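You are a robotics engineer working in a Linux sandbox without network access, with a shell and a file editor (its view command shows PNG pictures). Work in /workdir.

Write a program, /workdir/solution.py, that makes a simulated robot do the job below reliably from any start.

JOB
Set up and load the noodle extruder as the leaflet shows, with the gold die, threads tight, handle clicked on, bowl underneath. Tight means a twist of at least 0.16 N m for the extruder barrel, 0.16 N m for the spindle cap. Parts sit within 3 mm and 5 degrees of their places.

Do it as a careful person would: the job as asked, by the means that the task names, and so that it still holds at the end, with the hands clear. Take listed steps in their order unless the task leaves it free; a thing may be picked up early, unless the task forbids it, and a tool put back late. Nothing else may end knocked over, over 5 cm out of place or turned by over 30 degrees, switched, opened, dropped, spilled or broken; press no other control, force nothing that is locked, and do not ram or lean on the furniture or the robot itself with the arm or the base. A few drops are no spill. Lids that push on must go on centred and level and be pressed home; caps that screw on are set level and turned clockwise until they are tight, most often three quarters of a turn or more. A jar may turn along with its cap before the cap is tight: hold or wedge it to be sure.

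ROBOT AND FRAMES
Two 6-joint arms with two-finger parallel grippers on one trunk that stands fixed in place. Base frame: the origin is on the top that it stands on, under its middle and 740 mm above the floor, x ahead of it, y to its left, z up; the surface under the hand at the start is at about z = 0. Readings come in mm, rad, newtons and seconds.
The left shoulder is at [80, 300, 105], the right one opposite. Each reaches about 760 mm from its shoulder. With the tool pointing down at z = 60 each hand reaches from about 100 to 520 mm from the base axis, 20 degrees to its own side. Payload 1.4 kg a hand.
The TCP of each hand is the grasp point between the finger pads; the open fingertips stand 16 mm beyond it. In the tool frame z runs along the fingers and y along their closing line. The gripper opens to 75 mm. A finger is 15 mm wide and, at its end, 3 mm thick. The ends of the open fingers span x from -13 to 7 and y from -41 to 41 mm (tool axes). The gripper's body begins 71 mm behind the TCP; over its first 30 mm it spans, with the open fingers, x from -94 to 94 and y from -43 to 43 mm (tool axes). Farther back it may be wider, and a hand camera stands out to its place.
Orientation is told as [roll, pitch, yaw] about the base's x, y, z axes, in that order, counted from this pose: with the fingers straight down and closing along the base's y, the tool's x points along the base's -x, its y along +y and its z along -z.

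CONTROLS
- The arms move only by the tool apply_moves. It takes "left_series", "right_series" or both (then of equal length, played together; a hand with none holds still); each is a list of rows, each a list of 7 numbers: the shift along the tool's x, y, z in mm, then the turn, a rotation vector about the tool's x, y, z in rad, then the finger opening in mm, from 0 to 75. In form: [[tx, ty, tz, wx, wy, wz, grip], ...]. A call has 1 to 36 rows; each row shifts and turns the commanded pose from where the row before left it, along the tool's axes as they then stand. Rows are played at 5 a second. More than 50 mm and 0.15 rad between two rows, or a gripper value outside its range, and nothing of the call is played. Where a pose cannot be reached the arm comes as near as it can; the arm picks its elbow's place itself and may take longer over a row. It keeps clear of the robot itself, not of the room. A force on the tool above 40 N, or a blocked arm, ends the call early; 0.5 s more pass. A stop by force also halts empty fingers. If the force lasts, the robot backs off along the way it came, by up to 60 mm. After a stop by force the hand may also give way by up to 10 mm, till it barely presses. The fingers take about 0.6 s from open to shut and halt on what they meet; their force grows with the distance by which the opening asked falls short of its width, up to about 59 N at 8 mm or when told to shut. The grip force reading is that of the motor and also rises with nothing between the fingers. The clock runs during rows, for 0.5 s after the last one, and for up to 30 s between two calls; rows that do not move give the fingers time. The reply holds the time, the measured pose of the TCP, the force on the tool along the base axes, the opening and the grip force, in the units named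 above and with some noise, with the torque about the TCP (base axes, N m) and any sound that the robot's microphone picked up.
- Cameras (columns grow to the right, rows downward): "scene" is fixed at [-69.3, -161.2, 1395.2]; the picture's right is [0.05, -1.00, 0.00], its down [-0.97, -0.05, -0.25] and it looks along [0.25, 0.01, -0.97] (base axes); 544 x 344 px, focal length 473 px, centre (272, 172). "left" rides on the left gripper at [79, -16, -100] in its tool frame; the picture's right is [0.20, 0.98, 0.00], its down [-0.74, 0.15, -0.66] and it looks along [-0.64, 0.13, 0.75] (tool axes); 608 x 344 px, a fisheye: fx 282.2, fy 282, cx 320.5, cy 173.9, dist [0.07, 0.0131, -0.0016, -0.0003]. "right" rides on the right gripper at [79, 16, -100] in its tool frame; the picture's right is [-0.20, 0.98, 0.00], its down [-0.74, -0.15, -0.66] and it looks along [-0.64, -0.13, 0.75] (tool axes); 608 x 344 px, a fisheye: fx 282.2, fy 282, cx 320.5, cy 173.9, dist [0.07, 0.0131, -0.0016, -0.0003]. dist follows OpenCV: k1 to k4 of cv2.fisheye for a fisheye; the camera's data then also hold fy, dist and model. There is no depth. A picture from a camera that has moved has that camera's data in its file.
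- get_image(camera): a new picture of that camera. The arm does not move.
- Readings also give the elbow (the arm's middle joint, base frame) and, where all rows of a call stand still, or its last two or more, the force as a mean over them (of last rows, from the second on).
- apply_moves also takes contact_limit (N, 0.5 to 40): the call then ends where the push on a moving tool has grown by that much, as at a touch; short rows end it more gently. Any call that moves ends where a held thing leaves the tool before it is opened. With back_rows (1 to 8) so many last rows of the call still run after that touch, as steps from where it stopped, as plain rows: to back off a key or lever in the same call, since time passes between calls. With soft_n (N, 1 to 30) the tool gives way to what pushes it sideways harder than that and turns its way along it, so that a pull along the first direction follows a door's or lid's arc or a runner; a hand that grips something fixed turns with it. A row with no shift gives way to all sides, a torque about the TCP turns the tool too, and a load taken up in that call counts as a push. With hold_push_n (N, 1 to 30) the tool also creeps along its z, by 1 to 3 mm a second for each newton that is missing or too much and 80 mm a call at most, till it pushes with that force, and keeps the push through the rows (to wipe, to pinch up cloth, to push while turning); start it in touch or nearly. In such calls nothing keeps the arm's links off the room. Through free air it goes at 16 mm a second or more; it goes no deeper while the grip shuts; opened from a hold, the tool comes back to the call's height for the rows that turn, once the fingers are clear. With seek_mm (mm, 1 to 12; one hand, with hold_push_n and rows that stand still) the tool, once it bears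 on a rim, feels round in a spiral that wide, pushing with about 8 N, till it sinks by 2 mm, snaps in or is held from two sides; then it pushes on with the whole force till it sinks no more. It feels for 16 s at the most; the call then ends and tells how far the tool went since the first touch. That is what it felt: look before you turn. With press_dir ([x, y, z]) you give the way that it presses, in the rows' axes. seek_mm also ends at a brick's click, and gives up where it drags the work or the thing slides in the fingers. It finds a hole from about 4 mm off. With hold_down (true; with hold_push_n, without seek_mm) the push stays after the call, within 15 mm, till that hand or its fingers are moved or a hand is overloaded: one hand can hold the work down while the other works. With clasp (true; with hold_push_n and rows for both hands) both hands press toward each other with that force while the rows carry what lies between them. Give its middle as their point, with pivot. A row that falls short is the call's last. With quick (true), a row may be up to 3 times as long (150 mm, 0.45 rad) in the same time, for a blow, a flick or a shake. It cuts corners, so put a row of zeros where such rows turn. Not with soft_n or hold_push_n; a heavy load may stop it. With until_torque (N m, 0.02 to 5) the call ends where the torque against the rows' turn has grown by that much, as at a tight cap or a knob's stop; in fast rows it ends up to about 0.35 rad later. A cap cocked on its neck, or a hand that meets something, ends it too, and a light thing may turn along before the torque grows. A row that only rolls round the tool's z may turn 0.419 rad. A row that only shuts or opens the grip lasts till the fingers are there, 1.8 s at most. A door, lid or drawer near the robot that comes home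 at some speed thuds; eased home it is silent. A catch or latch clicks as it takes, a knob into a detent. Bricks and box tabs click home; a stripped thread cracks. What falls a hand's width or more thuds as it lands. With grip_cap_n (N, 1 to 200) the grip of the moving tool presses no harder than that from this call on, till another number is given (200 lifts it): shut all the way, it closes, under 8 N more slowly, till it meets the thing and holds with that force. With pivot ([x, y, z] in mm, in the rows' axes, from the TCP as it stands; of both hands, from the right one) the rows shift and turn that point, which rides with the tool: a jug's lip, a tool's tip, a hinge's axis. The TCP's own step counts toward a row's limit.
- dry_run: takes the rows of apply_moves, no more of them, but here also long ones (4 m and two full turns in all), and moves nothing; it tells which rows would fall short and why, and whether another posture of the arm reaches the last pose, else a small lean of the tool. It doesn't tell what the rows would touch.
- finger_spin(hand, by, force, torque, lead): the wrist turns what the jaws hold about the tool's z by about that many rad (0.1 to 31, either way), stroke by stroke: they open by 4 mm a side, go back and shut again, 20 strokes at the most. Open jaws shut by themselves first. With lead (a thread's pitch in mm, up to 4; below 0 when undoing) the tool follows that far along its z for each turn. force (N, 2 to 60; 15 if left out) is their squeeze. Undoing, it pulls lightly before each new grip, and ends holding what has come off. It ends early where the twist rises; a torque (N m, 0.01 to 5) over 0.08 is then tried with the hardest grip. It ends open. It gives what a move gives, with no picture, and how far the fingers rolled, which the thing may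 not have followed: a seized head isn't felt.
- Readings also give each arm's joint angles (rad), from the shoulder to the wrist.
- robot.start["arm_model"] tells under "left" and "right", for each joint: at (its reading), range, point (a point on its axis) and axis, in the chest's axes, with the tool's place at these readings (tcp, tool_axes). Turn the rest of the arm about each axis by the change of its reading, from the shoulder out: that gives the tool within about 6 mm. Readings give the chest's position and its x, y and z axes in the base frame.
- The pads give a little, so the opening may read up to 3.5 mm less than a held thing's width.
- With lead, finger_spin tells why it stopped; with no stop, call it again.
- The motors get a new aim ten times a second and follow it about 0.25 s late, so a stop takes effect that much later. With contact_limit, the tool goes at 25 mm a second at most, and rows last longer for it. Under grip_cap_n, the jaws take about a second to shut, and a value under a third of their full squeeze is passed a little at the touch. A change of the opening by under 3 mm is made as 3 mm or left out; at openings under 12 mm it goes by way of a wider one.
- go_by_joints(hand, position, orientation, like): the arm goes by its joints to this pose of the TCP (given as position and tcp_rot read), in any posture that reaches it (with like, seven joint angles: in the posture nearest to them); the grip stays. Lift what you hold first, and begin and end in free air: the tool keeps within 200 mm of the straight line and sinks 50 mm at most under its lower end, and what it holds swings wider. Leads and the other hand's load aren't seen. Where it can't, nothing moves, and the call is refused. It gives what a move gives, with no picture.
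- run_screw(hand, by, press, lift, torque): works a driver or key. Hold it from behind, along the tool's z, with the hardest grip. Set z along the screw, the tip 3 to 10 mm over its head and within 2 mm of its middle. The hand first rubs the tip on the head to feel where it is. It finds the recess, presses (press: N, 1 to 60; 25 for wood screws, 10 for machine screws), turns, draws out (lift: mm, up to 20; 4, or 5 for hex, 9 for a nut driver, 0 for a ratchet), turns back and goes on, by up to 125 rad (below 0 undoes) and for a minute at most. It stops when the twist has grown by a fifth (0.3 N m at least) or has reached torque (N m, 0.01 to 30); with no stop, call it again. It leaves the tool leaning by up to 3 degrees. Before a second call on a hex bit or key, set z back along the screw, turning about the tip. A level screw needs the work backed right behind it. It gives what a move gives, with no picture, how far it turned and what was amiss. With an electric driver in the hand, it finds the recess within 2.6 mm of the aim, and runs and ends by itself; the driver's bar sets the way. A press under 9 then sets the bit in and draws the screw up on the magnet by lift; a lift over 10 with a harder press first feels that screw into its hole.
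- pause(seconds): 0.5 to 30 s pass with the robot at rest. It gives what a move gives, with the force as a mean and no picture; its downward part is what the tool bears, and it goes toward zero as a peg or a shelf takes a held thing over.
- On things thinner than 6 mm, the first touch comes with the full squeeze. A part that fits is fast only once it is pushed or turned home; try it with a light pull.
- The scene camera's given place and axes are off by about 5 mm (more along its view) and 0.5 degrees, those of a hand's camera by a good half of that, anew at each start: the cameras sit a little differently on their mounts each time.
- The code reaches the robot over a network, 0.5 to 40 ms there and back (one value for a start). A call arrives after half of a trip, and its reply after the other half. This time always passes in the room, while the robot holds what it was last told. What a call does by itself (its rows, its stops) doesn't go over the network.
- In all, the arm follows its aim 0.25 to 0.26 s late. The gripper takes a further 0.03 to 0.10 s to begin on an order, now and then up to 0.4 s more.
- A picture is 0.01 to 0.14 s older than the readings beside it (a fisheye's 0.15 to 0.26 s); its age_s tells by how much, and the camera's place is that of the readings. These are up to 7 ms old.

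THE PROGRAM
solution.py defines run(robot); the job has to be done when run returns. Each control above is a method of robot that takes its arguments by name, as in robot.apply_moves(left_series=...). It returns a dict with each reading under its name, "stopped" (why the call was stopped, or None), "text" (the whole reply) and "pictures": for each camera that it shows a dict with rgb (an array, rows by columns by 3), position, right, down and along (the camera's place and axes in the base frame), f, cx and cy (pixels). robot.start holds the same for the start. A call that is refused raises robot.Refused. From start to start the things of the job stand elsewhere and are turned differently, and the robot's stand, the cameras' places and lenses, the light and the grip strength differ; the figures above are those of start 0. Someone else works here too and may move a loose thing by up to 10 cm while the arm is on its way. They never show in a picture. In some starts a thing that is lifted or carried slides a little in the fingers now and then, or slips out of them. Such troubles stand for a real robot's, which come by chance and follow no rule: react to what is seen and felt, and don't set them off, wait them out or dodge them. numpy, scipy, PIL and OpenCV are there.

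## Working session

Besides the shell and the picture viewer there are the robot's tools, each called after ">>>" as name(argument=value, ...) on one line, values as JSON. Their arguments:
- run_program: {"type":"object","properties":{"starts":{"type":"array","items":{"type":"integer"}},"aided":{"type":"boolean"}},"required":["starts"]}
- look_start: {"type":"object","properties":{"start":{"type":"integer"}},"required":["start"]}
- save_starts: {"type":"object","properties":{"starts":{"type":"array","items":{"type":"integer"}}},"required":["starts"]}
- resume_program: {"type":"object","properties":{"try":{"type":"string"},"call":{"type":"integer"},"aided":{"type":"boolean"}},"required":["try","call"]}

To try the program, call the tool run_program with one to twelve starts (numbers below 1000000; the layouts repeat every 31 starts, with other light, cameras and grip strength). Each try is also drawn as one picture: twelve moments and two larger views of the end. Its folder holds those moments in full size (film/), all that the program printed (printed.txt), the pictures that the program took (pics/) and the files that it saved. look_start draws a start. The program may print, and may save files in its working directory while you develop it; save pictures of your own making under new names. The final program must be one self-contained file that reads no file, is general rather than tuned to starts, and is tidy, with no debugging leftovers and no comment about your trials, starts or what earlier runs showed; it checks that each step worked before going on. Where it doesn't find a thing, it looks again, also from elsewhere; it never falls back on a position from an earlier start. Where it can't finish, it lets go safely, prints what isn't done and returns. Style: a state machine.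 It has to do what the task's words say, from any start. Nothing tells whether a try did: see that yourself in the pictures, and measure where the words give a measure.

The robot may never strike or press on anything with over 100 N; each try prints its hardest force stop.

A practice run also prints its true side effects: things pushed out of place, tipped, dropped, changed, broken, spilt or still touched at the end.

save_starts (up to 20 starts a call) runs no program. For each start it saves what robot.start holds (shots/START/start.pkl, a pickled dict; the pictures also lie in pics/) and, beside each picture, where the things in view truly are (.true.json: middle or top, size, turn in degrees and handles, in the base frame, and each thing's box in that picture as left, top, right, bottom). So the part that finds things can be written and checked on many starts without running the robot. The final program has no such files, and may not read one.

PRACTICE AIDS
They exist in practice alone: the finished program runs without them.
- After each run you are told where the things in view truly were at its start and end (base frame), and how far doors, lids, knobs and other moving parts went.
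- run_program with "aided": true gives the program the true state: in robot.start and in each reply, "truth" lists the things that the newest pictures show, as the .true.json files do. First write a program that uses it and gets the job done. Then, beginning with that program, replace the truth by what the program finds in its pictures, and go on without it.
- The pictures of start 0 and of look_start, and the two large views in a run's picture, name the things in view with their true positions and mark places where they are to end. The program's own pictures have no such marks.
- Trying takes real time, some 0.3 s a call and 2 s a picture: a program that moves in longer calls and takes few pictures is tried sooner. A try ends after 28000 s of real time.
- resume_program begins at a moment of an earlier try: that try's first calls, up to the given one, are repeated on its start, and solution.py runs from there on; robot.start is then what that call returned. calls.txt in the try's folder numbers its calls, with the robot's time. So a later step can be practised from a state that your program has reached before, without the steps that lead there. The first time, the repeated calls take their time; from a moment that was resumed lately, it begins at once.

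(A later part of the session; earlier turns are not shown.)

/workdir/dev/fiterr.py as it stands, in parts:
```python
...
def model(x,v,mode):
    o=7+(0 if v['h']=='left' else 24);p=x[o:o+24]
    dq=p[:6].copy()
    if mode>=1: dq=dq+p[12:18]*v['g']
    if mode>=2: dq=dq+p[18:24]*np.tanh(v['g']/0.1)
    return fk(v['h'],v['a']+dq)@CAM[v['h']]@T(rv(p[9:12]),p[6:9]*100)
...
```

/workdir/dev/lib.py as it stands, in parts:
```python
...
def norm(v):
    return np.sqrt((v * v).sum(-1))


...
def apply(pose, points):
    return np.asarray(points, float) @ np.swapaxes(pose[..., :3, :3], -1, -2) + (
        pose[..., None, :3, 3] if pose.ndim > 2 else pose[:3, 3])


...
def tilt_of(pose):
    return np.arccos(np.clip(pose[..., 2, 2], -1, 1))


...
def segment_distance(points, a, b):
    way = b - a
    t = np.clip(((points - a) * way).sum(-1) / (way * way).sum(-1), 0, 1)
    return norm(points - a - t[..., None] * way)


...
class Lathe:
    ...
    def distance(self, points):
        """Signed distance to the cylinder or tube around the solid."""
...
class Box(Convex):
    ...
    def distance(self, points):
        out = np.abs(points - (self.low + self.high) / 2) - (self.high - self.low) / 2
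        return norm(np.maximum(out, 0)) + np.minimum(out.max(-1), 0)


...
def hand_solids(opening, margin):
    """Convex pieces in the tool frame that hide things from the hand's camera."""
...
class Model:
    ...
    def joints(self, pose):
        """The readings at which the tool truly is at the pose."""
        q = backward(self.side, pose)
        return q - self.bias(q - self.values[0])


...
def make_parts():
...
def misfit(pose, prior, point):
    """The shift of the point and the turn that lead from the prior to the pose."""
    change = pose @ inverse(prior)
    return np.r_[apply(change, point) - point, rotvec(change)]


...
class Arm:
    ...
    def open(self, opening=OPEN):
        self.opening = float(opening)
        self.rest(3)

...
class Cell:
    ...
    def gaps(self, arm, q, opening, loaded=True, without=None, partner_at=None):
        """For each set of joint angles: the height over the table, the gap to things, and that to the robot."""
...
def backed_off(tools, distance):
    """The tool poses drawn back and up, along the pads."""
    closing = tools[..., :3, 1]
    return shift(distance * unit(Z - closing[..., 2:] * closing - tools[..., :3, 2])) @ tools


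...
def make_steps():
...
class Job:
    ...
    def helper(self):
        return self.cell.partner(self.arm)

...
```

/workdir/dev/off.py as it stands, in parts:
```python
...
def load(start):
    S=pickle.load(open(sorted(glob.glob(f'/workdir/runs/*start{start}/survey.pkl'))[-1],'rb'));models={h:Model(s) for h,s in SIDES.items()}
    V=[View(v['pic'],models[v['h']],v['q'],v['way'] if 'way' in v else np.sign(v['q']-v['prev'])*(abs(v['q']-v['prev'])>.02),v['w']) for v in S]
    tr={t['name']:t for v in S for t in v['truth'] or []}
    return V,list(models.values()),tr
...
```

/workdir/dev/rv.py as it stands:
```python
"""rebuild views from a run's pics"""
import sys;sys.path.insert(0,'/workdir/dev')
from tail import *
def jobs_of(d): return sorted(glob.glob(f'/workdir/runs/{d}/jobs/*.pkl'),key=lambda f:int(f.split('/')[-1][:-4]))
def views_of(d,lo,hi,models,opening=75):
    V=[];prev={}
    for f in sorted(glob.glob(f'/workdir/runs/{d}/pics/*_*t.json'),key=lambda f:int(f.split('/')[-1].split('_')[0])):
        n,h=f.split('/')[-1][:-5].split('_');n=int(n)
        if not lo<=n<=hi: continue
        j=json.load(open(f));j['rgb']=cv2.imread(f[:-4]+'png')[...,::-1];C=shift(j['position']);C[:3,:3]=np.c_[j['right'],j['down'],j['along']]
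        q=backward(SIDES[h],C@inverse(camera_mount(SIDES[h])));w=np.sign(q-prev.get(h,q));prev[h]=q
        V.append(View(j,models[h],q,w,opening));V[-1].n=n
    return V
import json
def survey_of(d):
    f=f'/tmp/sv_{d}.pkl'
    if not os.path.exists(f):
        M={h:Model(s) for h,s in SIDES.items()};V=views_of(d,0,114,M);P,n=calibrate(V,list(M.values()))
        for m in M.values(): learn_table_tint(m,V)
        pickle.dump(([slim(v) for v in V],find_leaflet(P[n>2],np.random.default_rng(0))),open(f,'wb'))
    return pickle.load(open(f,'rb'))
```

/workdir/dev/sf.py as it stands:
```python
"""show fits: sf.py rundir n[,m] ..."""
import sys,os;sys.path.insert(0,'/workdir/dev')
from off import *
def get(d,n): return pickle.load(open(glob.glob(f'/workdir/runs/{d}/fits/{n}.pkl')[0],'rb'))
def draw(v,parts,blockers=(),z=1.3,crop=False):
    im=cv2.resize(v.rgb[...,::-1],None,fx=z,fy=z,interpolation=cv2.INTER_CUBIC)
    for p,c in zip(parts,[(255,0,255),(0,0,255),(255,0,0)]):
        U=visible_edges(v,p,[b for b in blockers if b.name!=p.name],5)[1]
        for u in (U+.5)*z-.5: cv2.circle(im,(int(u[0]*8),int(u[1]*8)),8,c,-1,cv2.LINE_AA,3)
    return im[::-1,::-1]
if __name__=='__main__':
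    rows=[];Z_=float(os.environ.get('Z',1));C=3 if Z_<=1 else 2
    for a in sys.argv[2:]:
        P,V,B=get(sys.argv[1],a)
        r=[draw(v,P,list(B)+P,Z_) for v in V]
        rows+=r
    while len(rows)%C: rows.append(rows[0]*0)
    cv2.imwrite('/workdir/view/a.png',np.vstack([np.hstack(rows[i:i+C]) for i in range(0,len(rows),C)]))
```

View /workdir/view/a.png

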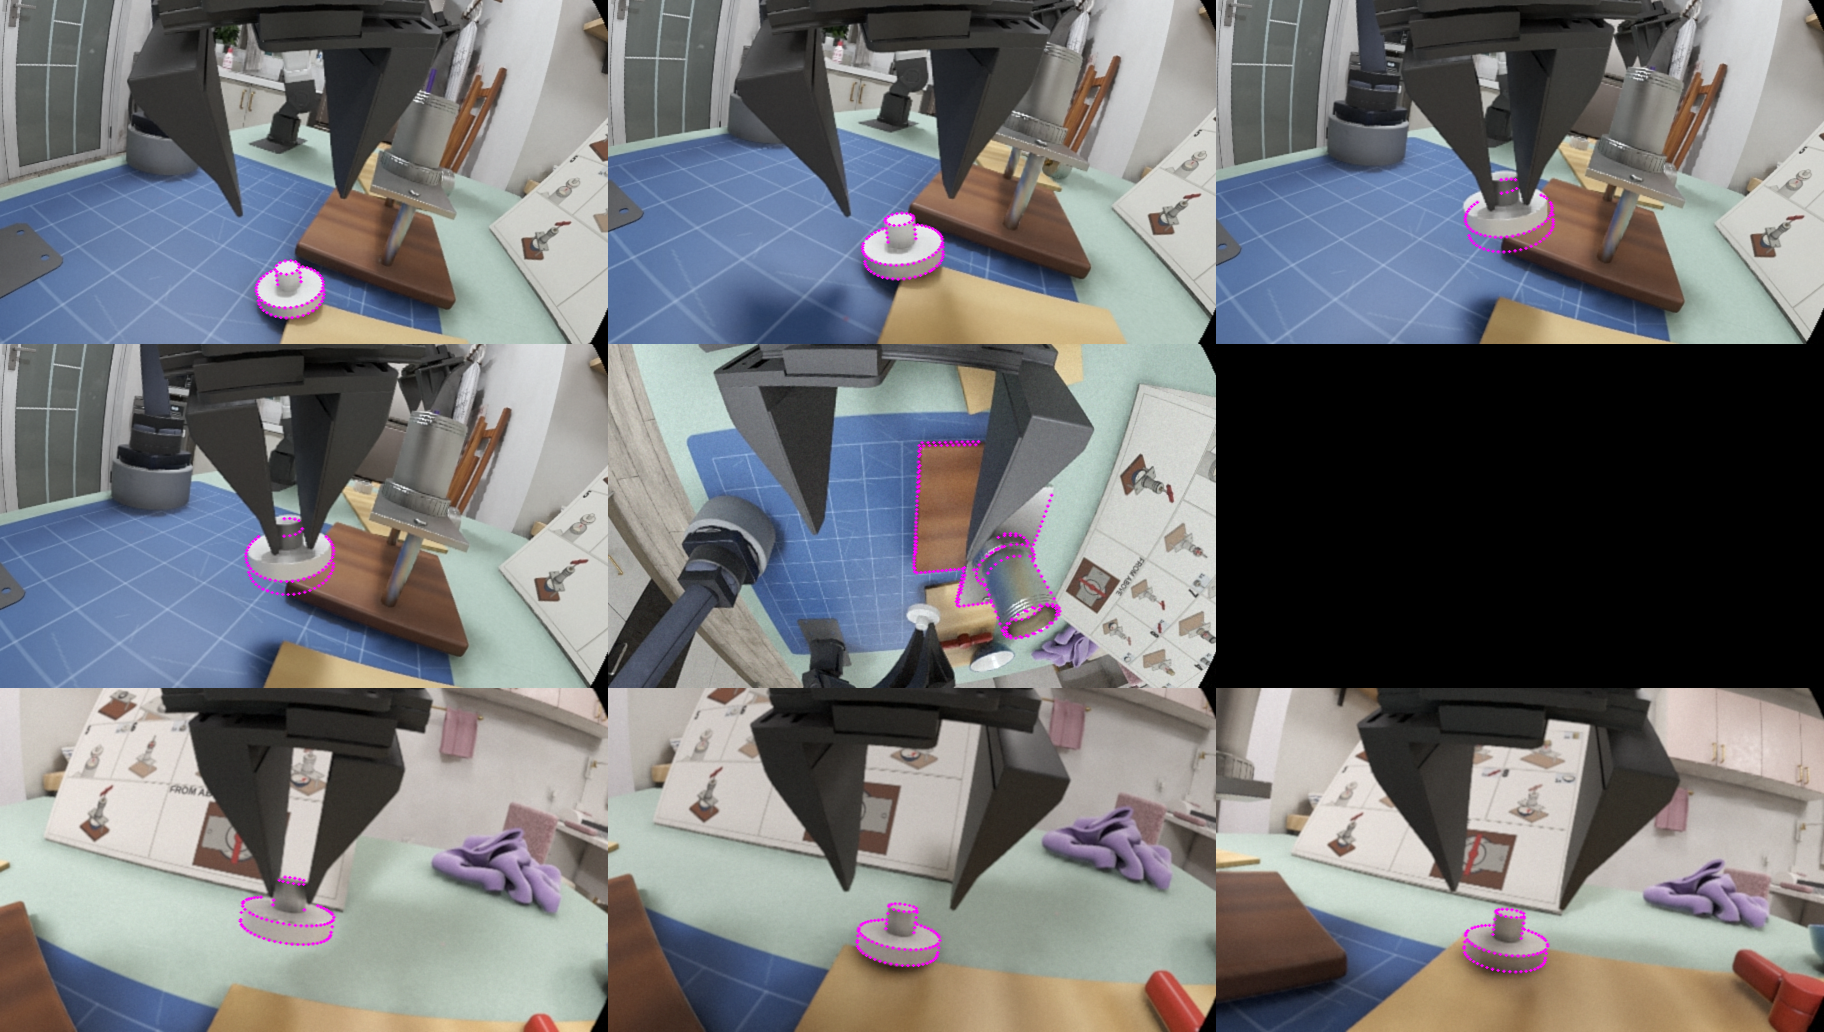

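```bash
cd /workdir/dev; cat > t36.py <<'EOF'
from rv import *
for d,n in zip(sys.argv[1::2],sys.argv[2::2]):
    job,state,n,tr=pickle.load(open(f'/workdir/runs/{d}/jobs/{n}.pkl','rb'));c=job.cell;a=job.arm
    print(d,n,a.name,'q',(a.q/DEG).round(1),'aim',(a.aim/DEG).round(1),'goal',(a.model.joints(a.goal)/DEG).round(1),'drift',(a.drift/DEG).round(1),'fr',(a.friction/DEG).round(1))
    print('  off',misfit(a.tool,a.goal,a.goal[:3,3])[:3].round(1),'F',a.force,'gaps',c.gaps(a,a.q[None],a.width).round(),'helper',(job.helper.q/DEG).round(),'model',(a.model.values[0]/DEG).round(1))
EOF
python3 t36.py 040_start63 468 040_start63 495 040_start63 517; cd ..; f(){ sed -n "/^\[$2\] ==/,/^\[$3\] ==/p" runs/040_start$1/out.txt | grep -vE "battery|exhaust|fit#" | cut -c1-150; echo; }; f 65 148 289; f 62 716 857; f 66 727 822; f 69 237 330; f 69 535 577
```

```text
040_start63 468 right q [60.7 21.4 63.1 46.7 12.5 14. ] aim [58.4 18.9 69.6 42.4 13.9 14. ] goal [60.9 21.2 65.4 46.7 12.4 14.1] drift [-2.1 -1.9  3.  -3.   1.2  0.1] fr [0.5 0.3 1.2 1.2 0.5 0.1]
  off [ 3.7  4.5 13.8] F [ 0.2  1.1 -0.8] gaps [[164.  47.  16.]] helper [ 29. -23. 124.  77. -46.  -9.] model [-0.8  0.2  0.3  1.1  1.7 -1.5]
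040_start63 495 right q [64.1 18.4 75.6 37.7  2.   5.7] aim [62.1 16.6 81.  33.5  3.2  5.9] goal [63.9 18.4 76.9 37.3  2.   5.9] drift [-2.1 -1.5  3.  -3.   1.2  0.1] fr [0.3 0.4 1.2 0.7 0.1 0.1]
  off [0.3 2.6 8. ] F [0.9 0.2 1.2] gaps [[166.  18.   7.]] helper [ 12.   4.  87.  83. -40.  76.] model [-0.8  0.2  0.3  1.1  1.7 -1.5]
040_start63 517 right q [61.3 21.6 62.9 48.4 11.5 14.4] aim [58.9 19.3 68.8 45.2 13.1 14.6] goal [61.3 21.6 64.6 47.5 11.6 14.5] drift [-1.2 -1.8  3.  -2.9  1.1  0. ] fr [1.2 0.5 1.2 0.8 0.3 0.1]
  off [-0.6  0.8  9.5] F [0.9 1.6 0.4] gaps [[164.  45.  22.]] helper [ 58. -52. 142.  65. -75.  82.] model [-0.8  0.2  0.3  1.1  1.7 -1.5]
[148] == SEAT gold die t=355 real=575 cpu=71
[155]   CLOSE#12 gold die c [  0.1   0.  108.7] tilt 1.1 true c [  0.   -1.  106.5] tilt 1 eyes [-31  41 233] [ 248 -194  230] [170 142 264]
[159]   settled [-0.2  0.2 -0.4]
[168]   lower 8.7/14.0 off [0.9 0.4] F [-0.8 -2.5  6.6]
[180]   RUB [-0.  -0.3  8.9]
[188]   lower 8.9/14.0 off [0.7 0.8] F [-0.3 -1.5  5.9]
SEAT: the gold die does not go in
[188] == RECOVER gold die t=397 real=644 cpu=73
[190] == CARRY gold die t=400 real=649 cpu=73
[202]   CLOSE#16 gold die c [ -0.2  -1.1 135.9] tilt 0.1 true c [ -1.   -2.  135.5] tilt 0 eyes [-31  37 261] [197 135 291] [252  26 162]
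[204] == SEAT gold die t=422 real=685 cpu=75
[212]   CLOSE#19 gold die c [ -1.3  -0.8 109.2] tilt 1.0 true c [ -1.   -2.  107.5] tilt 0 eyes [-32  38 234] [252  26 163] [ 59 135 347]
[217]   settled [ 0.1 -0.2 -0.1]
[227]   lower 9.1/14.0 off [0.3 0.5] F [-0.8 -2.8  7.7]
[239]   RUB [-0.2 -1.   8.9]
[247]   lower 8.4/14.0 off [0.9 0.8] F [-1.  -3.7  7.4]
SEAT: the gold die does not go in
[247] == RECOVER gold die t=469 real=758 cpu=77
[249] == CARRY gold die t=472 real=763 cpu=77
[262]   CLOSE#23 gold die c [ -2.1   0.1 137.3] tilt 1.5 true c [ -2.   -1.  136.5] tilt 2 eyes [-35  37 263] [224 133 203] [ 211 -203  191]
[265] == SEAT gold die t=506 real=813 cpu=80
[273]   CLOSE#26 gold die c [ -0.3   0.1 110.6] tilt 0.8 true c [ -1.   -1.  109.5] tilt 0 eyes [-29  39 237] [ 210 -202  191] [217 181 292]
[275]   settled [-0.3  0.3 -0.3]
[286]   lower 11.7/14.0 off [0.2 0.5] F [ 0.6 -0.6  7. ]
[289] == CHECK gold die t=534 real=856 cpu=82

[716] == SEAT handle t=1513 real=2179 cpu=165
[724]   CLOSE#116 handle c [ -0.5  -1.9 256. ] tilt 0.6 true c [ -1.1  -1.  255.5] tilt 1 eyes [   5 -132  281] [-122 -240  302] [-207  172  362]
[734]   settled [-0.1  0.   0. ]
[742]   lower 6.7/19.5 off [0.2 0.7] F [-0.9  1.1  6.4]
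[754]   RUB [-1.9 -1.8  7.3]
[758]   lower 7.5/16.5 off [ 1.  -0.2] F [-0.7 -0.2  6.6]
SEAT: the handle does not go in
[758] == RECOVER handle t=1560 real=2263 cpu=166
[760] == CARRY handle t=1563 real=2268 cpu=166
[772]   CLOSE#120 handle c [  0.8   3.  289. ] tilt 1.0 true c [ -0.1   3.  288.5] tilt 1 eyes [   7 -128  312] [-177  133  414] [-141 -222  295]
[775] == SEAT handle t=1588 real=2308 cpu=169
[783]   CLOSE#123 handle c [  0.5  -1.1 255.4] tilt 0.8 true c [ -0.1  -0.  254.5] tilt 1 eyes [   6 -131  280] [-140 -220  294] [-246  153  411]
[784]   settled [0.2 0.1 0.4]
[793]   lower 7.8/19.5 off [2.2 1.6] F [-2.5  0.1  3.5]
[805]   RUB [-2.4 -2.9  7.3]
[809]   lower 7.2/16.5 off [0.5 1. ] F [-1.2 -3.2  2.9]
SEAT: the handle does not go in
[809] == RECOVER handle t=1628 real=2377 cpu=171
[811] == CARRY handle t=1631 real=2382 cpu=171
[823]   CLOSE#127 handle c [ -0.    1.6 286.8] tilt 1.2 true c [ -1.1   3.  286.5] tilt 1 eyes [   7 -128  310] [-168  105  414] [-120 -271  365]
[825] == SEAT handle t=1660 real=2425 cpu=174
[834]   CLOSE#130 handle c [ -0.2   2.1 254.5] tilt 1.2 true c [ -1.1   3.  254.5] tilt 1 eyes [   7 -128  278] [-121 -272  363] [-212  123  307]
[836]   settled [ 0.4 -0.1 -0.2]
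[845]   lower 8.5/19.5 off [0.2 0.2] F [-4.5 -2.1  3.6]
[846]   RUB [ 1.5 -0.3 18. ]
[846]   lower 18.0/16.5 off [-1.5  0.3] F [-2.9 -1.7 -2.2]
[848]    push -4.0 F [-1.   0.   3.2] off [-1.2  0.  -1.1]
[849]    push -7.0 F [1.3 2.1 8.5] off [-0.3 -1.2 -2.7]
[850]    push -10.0 F [ 0.  -1.7  5.9] off [-1.2 -0.5 -2.5]
[851]    push -13.0 F [-0.1 -0.3  9.4] off [-1.5 -1.  -3.1]
[852]    push -16.0 F [ 1.6  0.6 14.1] off [-2.5 -1.1 -3.5]
[853]   heard : snap
[853]    push -19.0 F [-0.6 -0.3 14.8] off [-1.4 -2.3 -5.4]
[854]    push -9.5 F [ 0.9 -2.4  3.3] off [-0.9 -0.2 -3.4]
[857] == CHECK handle t=1709 real=2508 cpu=176

[727] == SEAT handle t=1564 real=2252 cpu=170
[735]   CLOSE#104 handle c [ -1.6  -0.2 257.4] tilt 0.1 true c [ -1.3  -0.1 257.5] tilt 0 eyes [  27 -129  280] [ -70 -204  342] [-202  104  396]
[737]   settled [-0.   0.1  0.4]
[746]   lower 7.7/19.5 off [0.  0.4] F [-1.8 -0.4  5.8]
[758]   RUB [ 0.4 -0.4  7.3]
[762]   lower 7.2/16.5 off [1.9 0.8] F [-1.   0.3  7.3]
SEAT: the handle does not go in
[762] == RECOVER handle t=1608 real=2325 cpu=172
[764] == CARRY handle t=1611 real=2329 cpu=172
[776]   CLOSE#108 handle c [ -0.5   2.  286.3] tilt 0.7 true c [  0.5   2.1 286.5] tilt 0 eyes [  29 -127  309] [-155  120  380] [-146 -170  313]
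[780] == SEAT handle t=1636 real=2366 cpu=174
[788]   CLOSE#111 handle c [ -0.8   1.  258. ] tilt 1.0 true c [ -0.4   1.  258.5] tilt 0 eyes [  29 -128  280] [-145 -171  313] [-170  191  312]
[797]   settled [0.2 0.3 0.2]
[811]   lower 17.8/19.5 off [ 0.1 -0.2] F [-2.   1.1  9.6]
[813]    push -4.0 F [ 0.9 -0.1  4. ] off [-0.4 -0.1 -0.3]
[814]    push -7.0 F [ 0.4 -1.3  6.2] off [-1.3 -0.4 -1.1]
[815]    push -10.0 F [-0.1  0.   8.3] off [-0.8 -0.5 -1. ]
[816]    push -13.0 F [ 0.5 -0.4 12.7] off [-0.8 -1.  -2.3]
[817]    push -16.0 F [ 0.2  0.3 14.9] off [-0.6 -2.6 -2.8]
[818]   heard : snap
[818]    push -19.0 F [ 0.5  1.5 17.6] off [-0.4 -2.  -6.3]
[819]    push -9.5 F [0.7 0.8 7.9] off [-0.1 -1.8 -2.3]
[822] == CHECK handle t=1683 real=2441 cpu=176

[237] == SEAT barrel t=542 real=849 cpu=98
[246]   CLOSE#37 barrel c [  1.1  -1.6 138.6] tilt 0.7 true c [ -0.2  -1.8 137.5] tilt 1 eyes [-117    4   87] [236  17 204] [ -16 -228  258]
[252]   settled [ 0.2  0.3 -0.1]
[260]   lower 6.3/16.0 off [ 1.2 -2.7] F [-0.8  1.6  5. ]
[272]   RUB [-1.6  3.8  6.1]
[280]   lower 6.2/13.0 off [ 0.6 -2.9] F [-0.4  1.7  3.6]
SEAT: the barrel does not go in
[280] == RECOVER barrel t=596 real=953 cpu=101
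[282] == CARRY barrel t=599 real=958 cpu=101
[295]   CLOSE#43 barrel c [ -0.9  -0.2 172.8] tilt 1.5 true c [ -2.8  -0.1 170.5] tilt 2 eyes [-118    6  118] [  74 -155  273] [262  59 238]
[298] == SEAT barrel t=639 real=1029 cpu=107
[306]   CLOSE#48 barrel c [ -2.1   1.6 137.3] tilt 0.9 true c [ -2.3   1.8 136.5] tilt 1 eyes [-119    8   80] [262  60 238] [ -18 -282  250]
[316]   settled [-0.9 -0.3  0.6]
[327]   lower 12.8/16.0 off [-0.4 -0.8] F [-0.5  1.3  4.5]
[330] == CHECK barrel t=679 real=1099 cpu=111

[535] == SEAT piston t=1121 real=1673 cpu=145
[543]   CLOSE#94 piston c [  1.1   1.2 176.2] tilt 0.5 true c [  1.6   0.8 175.5] tilt 0 eyes [  59 -125  204] [-148 -193  218] [-192  167  274]
[550]   settled [ 0.3 -0.3  0.3]
[559]   lower 7.5/17.3 off [2.5 4.6] F [1.  1.4 4.6]
[571]   RUB [-3.7 -6.2  7.3]
[574]   lower 17.4/17.3 off [ 1.2 -0.3] F [0.7 1.1 1.5]
[577] == CHECK piston t=1171 real=1754 cpu=149
```

```bash
cd /workdir; f(){ sed -n "/^\[$2\] ==/,/^\[$3\] ==/p" runs/040_start$1/out.txt | grep -vE "battery|exhaust" | cut -c1-150; echo; }; f 66 352 422 | grep -v "fit#"; grep -h -A8 "PICK dough" runs/040_*/out.txt | grep shut; f 69 838 911; f 62 864 906;  cd dev; python3 t36.py 040_start63 421 040_start63 445
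```

```text
[352] == PICK dough t=815 real=1208 cpu=119
[352]   plan right lean 45 relay False
[365]   settled [0.1 0.7 0.2]
[368]   shut right 28.7 (0.1, 6.4)
[371] == CARRY dough t=854 real=1247 cpu=121
[384]   CLOSE#47 dough c [  3.1  -4.  229.2] tilt 0.2 true c [  2.9  -3.8 227.5] tilt 0 eyes [  89 -106  270] [-126  100  328] [ -58 -189  266]
[386] == SEAT dough t=891 real=1313 cpu=124
[394]   CLOSE#50 dough c [ -0.1  -1.  198.2] tilt 0.1 true c [  0.8  -1.  197.5] tilt 0 eyes [  86 -103  239] [ -57 -188  266] [-141  115  313]
[401]   settled [-0.1  0.3 -0.3]
[413]   lower 39.3/36.3 off [-0.2 -0.9] F [1.4 2.1 2.3]
[416] == CHECK dough t=925 real=1365 cpu=126
[422]   CLOSE#53 dough c [  1.2  -2.1 114.7] tilt 3.8 true c [  0.8  -2.  114.5] tilt 0 eyes [125 -33 342] [-181  -33  281]
[422] == PICK piston t=942 real=1383 cpu=129

[351]   shut right 32.8 (0.2, 3.0)
[352]   shut right 32.9 (0.1, 2.8)
[352]   shut right 32.8 (0.1, 2.7)
[453]   shut right 32.8 (0.1, 3.0)
[368]   shut right 28.7 (0.1, 6.4)
[328]   shut right 32.8 (0.0, 2.7)
[436]   shut right 32.8 (0.1, 3.3)
[838] == PICK bowl t=1684 real=2488 cpu=191
[838]   plan right lean 47 relay False
[844]   fit#145 n2 bowl 0.64 d[0.3 0.7 0.3] r0.8
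[848]   fit#146 n2 bowl 0.51 d[-0.7  2.   0.9] r0.7
[850]   settled [-0.3 -0.5 -1. ]
[852]   shut right 5.5 (0.0, 36.7)
[855]   fit#147 n1 bowl 0.27 d[-1.7 -5.   0.6] r7.3
[855]   fit#148 n20 bowl 0.53 d[-2.2  5.6  5.1] r6.9
[855]   fit#149 n10 bowl 0.37 d[-6.3  3.7  4.4] r25.4
[855] == CARRY bowl t=1718 real=2520 cpu=193
[855] == SET_DOWN bowl t=1718 real=2520 cpu=193
[871]   lower 14.0/25.0 off [ 7.2 13.1] F [ 1.8 -1.7  6.6]
[874] == PICK bowl t=1749 real=2563 cpu=194
[874]   plan right lean 47 relay False
[878]   fit#150 n2 bowl 0.28 d[ 1.6  1.5 -2.5] r0.7
PICK: the bowl is not where it was
[878] == RECOVER bowl t=1754 real=2567 cpu=195
[879] == FIND bowl t=1756 real=2568 cpu=195
[896]   identify {'bowl': [165.0, -31.0, 22.0]}
[896] == PICK bowl t=1811 real=2621 cpu=202
[896]   plan right lean 47 relay False
[902]   fit#151 n2 bowl 0.65 d[ 1.1 -2.4 -3.5] r1.8
[905]   fit#152 n2 bowl 0.50 d[-0.5  1.6  1.8] r0.4
[906]   settled [-0.5  0.1  0.1]
[908]   shut right 5.5 (0.1, 36.9)
[911]   fit#153 n1 bowl 0.37 d[-2.2  7.8  0.4] r6.4
[911]   fit#154 n20 bowl 0.64 d[ 1.  -8.8 15.1] r22.3
[911] == CARRY bowl t=1844 real=2656 cpu=205

[864] == PICK bowl t=1733 real=2528 cpu=178
[864]   plan right lean 47 relay False
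[870]   fit#134 n2 bowl 0.72 d[1.2 1.5 0.2] r0.4
[875]   fit#135 n2 bowl 0.60 d[ 4.3 -2.3  0.8] r0.9
[882]   settled [-0.1  0.3 -1.9]
[884]   shut right 0.0 (0.1, 41.7)
PICK: the fingers did not close on the bowl
[884] == RECOVER bowl t=1770 real=2561 cpu=179
[887] == PICK bowl t=1775 real=2565 cpu=179
[887]   plan right lean 47 relay False
[891]   fit#136 n2 bowl 0.65 d[ 26.2 -15.4   0.4] r9.6
PICK: the bowl lies differently
[891] == RECOVER bowl t=1779 real=2569 cpu=179
[892] == PICK bowl t=1780 real=2570 cpu=179
[892]   plan right lean 47 relay False
[896]   fit#137 n2 bowl 0.76 d[ 4.4 -0.9 -2.1] r1.0
[900]   fit#138 n2 bowl 0.59 d[-1.9 -1.6  0.8] r0.5
[901]   settled [-0.6  0.2 -0.6]
[903]   shut right 5.5 (0.2, 35.7)
[906]   fit#139 n1 bowl 0.38 d[ 7.4 -2.6 -1.9] r8.5
[906]   fit#140 n20 bowl 0.60 d[-4.9  0.5  3.9] r9.1
[906]   fit#141 n10 bowl 0.56 d[-6.2 -2.4  5.2] r29.8
[906] == CARRY bowl t=1797 real=2592 cpu=182

040_start63 421 right q [ 46.1  12.4  86.3  67.8  35.6 -88.9] aim [ 45.6  13.   86.7  67.4  35.3 -88.7] goal [ 45.6  13.   86.7  67.4  35.3 -88.7] drift [0. 0. 0. 0. 0. 0.] fr [0.1 0.4 0.4 0.3 0.2 0.2]
  off [-4.8  1.6  6.4] F [-0.9  1.2  0.1] gaps [[169.  66.  93.]] helper [ 27.  -4. 122.  61. -72.  50.] model [-0.8  0.2  0.3  1.1  1.7 -1.5]
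040_start63 445 right q [114.1 -29.2 139.9  67.1 -47.6 -87.6] aim [113.3 -30.7 142.7  65.5 -47.1 -88.1] goal [113.6 -30.3 141.9  65.4 -47.2 -87.6] drift [-0.3  0.   2.1 -1.1  0.2 -0.5] fr [0.4 0.4 1.2 1.2 0.4 0.9]
  off [-0.6  2.3  6.9] F [ 0.8 -0.4 -1.6] gaps [[ 54. 122.  14.]] helper [ 15. -20. 100.  69.  -0.   0.] model [-0.8  0.2  0.3  1.1  1.7 -1.5]
```

```bash
cd /workdir/dev; cat > t37.py <<'EOF'
from rv import *
def sd(shape,P):
    if not isinstance(shape,Lathe): return shape.distance(P)
    p=np.c_[norm(P[:,:2]),P[:,2]];pr=shape.profile
    if pr[0,0] and pr[-1,0]==0: pr=np.vstack([[0,pr[0,1]],pr])
    d=np.min([segment_distance(p,a,b) for a,b in zip(pr,np.roll(pr,-1,0)) if (a[0] or b[0]) and norm(a-b)>0],0)
    ins=np.array([cv2.pointPolygonTest(pr.astype(np.float32),(max(x,1e-3),y),False)>0 for x,y in p.tolist()])
    return np.where(ins,-d,d)
rng=np.random.default_rng(0)
def pts(o):
    out=[]
    for s in hand_solids(o,0):
        c=s.corners;i=rng.integers(len(c),size=(2,500));t=rng.uniform(size=(500,1));out+=[c,c[i[0]]*t+c[i[1]]*(1-t)]
    out.append([[x,s*(o/2+y),16] for x in(-8,7) for y in(0,3) for s in (1,-1)])
    return np.vstack(out)
parts=make_parts()
for st in make_steps():
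    if st.name not in sys.argv[1:]: continue
    part=parts[st.name];P=pts(st.opening)
    for h in st.holds:
        g=[]
        for d in (65,45,25,12,0):
            W=apply(backed_off(h,d),P);e=np.min([sd(s,W) for s in part.shapes],0);g.append(round(e.min(),1))
        Q=pts(st.width+3);e2=np.min([sd(s,apply(h,Q)) for s in part.shapes],0)
        print(st.name,'lean',round(tilt_of(h@DOWN)/DEG),'xup',round(h[2,0],2),*g,'at',P[e.argmin()].round(),'low',W[:,2].min().round(1),'shut',e2.min().round(1),Q[e2.argmin()].round())
EOF
python3 t37.py bowl piston handle "gold die" cap; cd ..; python3 dev/sf.py 040_start69 146 148 154 ; cp view/a.png view/b.png; python3 dev/sf.py 040_start62 134 135 140; python3 -c "
import cv2,numpy as np
cv2.imwrite('view/a.png',np.vstack([cv2.imread('view/b.png'),cv2.imread('view/a.png')]))"
```

```text
gold die lean 12 xup -0.21 53.8 34.9 18.4 13.2 13.2 at [ 0. 35. 11.] low 8.7 shut 1.5 [  1. -23.  16.]
gold die lean 12 xup 0.21 53.7 34.8 18.4 13.2 13.2 at [ -1. -35.  16.] low 8.5 shut 1.5 [-0. 23. 11.]
gold die lean 22 xup -0.37 52.6 33.9 17.8 13.2 13.2 at [ 2. 35. 16.] low 7.8 shut 1.5 [ -1. -23.   8.]
gold die lean 22 xup 0.37 52.4 33.7 17.8 13.2 13.2 at [-3. 35. 16.] low 7.4 shut 1.5 [ -2. -23.  16.]
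gold die lean 35 xup -0.57 51.1 32.7 17.2 13.2 13.2 at [  4. -35.  16.] low 7.1 shut 1.5 [ 1. 23. 12.]
gold die lean 35 xup 0.57 50.7 32.4 17.1 13.2 13.2 at [ -4. -35.  15.] low 6.5 shut 1.5 [-4. 23. 16.]
gold die lean 65 xup -0.91 47.8 30.3 16.2 13.2 13.2 at [-1. 35.  9.] low 7.1 shut 1.5 [ -3. -23.   9.]
gold die lean 65 xup 0.91 47.2 29.7 16.0 13.2 13.2 at [-7. 35. 13.] low -47.4 shut 1.5 [-1. 23. 10.]
piston lean 12 xup -0.21 56.5 38.2 22.5 14.8 4.3 at [ 6. 25. 16.] low 11.7 shut 1.3 [-1.  9.  8.]
piston lean 12 xup 0.21 56.5 38.2 22.5 14.7 4.3 at [-4. 25. 16.] low 11.5 shut 1.3 [-1. -9. 16.]
piston lean 25 xup -0.42 55.5 37.3 22.2 13.6 3.5 at [ 7. 25. 16.] low 10.6 shut 1.3 [ 0. -9. 11.]
piston lean 25 xup 0.42 55.4 37.2 22.2 13.2 3.6 at [-8. 25. 16.] low 10.2 shut 0.9 [-8.  9. 16.]
piston lean 35 xup -0.57 54.8 36.7 21.8 12.8 3.2 at [ 7. 25. 16.] low 10.1 shut 0.8 [ 7.  9. 16.]
piston lean 35 xup 0.57 54.6 36.5 21.9 12.3 3.2 at [-8. 25. 16.] low 9.5 shut 0.2 [-8. -9. 16.]
piston lean 45 xup -0.71 54.2 36.2 21.5 12.1 3.1 at [ 7. 25. 16.] low 9.8 shut 0.5 [ 7.  9. 16.]
piston lean 45 xup 0.71 53.8 35.9 21.5 11.5 3.0 at [-8. 25. 16.] low -8.6 shut -0.2 [-8. -9. 16.]
piston lean 65 xup -0.91 53.1 35.3 21.1 11.4 3.2 at [ 7. 25. 16.] low 10.1 shut 0.8 [ 7.  9. 16.]
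piston lean 65 xup 0.91 52.6 34.9 21.0 10.6 3.1 at [-8. 25. 16.] low -44.4 shut -2.7 [-18.  -9.  -0.]
cap lean 45 xup -0.71 33.5 16.9 8.8 8.8 8.8 at [  7. -38.  10.] low 0.9 shut 1.2 [ 1. 30.  4.]
cap lean 45 xup 0.71 33.7 16.5 8.8 8.8 8.8 at [  2. -38.   1.] low -17.5 shut 1.2 [ 7. 30. -4.]
cap lean 60 xup -0.87 33.3 16.5 8.8 8.8 8.8 at [ 7. 38.  7.] low 2.4 shut 1.2 [ 7. 30.  6.]
cap lean 60 xup 0.87 32.7 16.1 8.8 8.8 8.8 at [ -6. -38.   6.] low -43.5 shut 1.2 [ 2. 30.  2.]
cap lean 72 xup -0.95 32.8 16.5 8.9 8.8 8.8 at [ 7. 38.  5.] low 4.3 shut 1.2 [  1. -30.   3.]
cap lean 72 xup 0.95 32.1 16.0 8.9 8.8 8.8 at [-12. -38.   7.] low -61.5 shut 1.2 [  7. -30.   1.]
cap lean 85 xup -1.0 32.4 16.6 9.0 8.8 8.8 at [ 7. 38.  4.] low 6.9 shut 1.2 [-11. -30.   2.]
cap lean 85 xup 1.0 31.7 16.1 9.0 8.8 8.8 at [  7. -38.   2.] low -77.2 shut 1.2 [  1. -30.   3.]
cap lean 100 xup -0.98 32.3 17.0 9.1 8.8 8.8 at [ 7. 38.  2.] low -14.9 shut 1.2 [-8. 30.  4.]
cap lean 100 xup 0.98 31.5 16.4 9.1 8.8 8.8 at [ 7. 38.  4.] low -95.6 shut 1.2 [-13. -30.   1.]
cap lean 115 xup -0.91 32.6 17.7 9.3 8.8 8.8 at [-11.  38.   8.] low -39.8 shut 1.2 [ 1. 30.  2.]
cap lean 115 xup 0.91 31.9 17.1 9.3 8.8 8.8 at [  7. -38.   6.] low -114.1 shut 1.2 [  1. -30.   3.]
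handle lean 25 xup -0.42 49.4 31.4 17.8 15.8 15.8 at [  2. -28.  13.] low 2.8 shut 1.3 [  2. -13.  12.]
handle lean 25 xup 0.42 49.2 31.3 17.8 15.8 15.8 at [-4. 28. 16.] low 2.4 shut 1.3 [ -4. -13.  16.]
handle lean 30 xup -0.5 49.0 31.1 17.8 15.8 15.8 at [ 3. 28. 13.] low 2.6 shut 1.3 [ 5. 13. 16.]
handle lean 30 xup 0.5 48.8 31.0 17.8 15.8 15.8 at [-3. 28. 13.] low 2.1 shut 1.3 [ -3. -13.  13.]
handle lean 35 xup -0.57 48.7 30.9 17.7 15.8 15.8 at [ 5. 28. 14.] low 2.4 shut 1.3 [ 6. 13. 16.]
handle lean 35 xup 0.57 48.4 30.7 17.8 15.8 15.8 at [ -2. -28.  10.] low 1.9 shut 1.3 [ -5. -13.  15.]
handle lean 45 xup -0.71 47.8 30.4 17.6 15.8 15.8 at [ 7. 28. 14.] low 2.4 shut 1.3 [-1. 13.  7.]
handle lean 45 xup 0.71 47.1 30.1 17.7 15.8 15.8 at [-8. 28. 16.] low -16.0 shut 1.3 [ -8. -13.  16.]
handle lean 55 xup -0.82 45.9 30.0 17.6 15.8 15.8 at [  7. -28.  13.] low 2.7 shut 1.3 [ 7. 13. 13.]
handle lean 55 xup 0.82 44.8 29.6 17.6 15.8 15.8 at [-7. 28. 13.] low -34.3 shut 1.3 [-1. 13.  9.]
bowl lean 47 xup -0.57 38.7 20.7 9.0 7.8 6.0 at [ 7. 11. 16.] low 9.2 shut -0.6 [  7.   3. -11.]
bowl lean 47 xup -0.57 38.7 20.7 9.0 7.7 6.0 at [  7. -11.  16.] low 9.2 shut -0.6 [  7.  -3. -11.]
```

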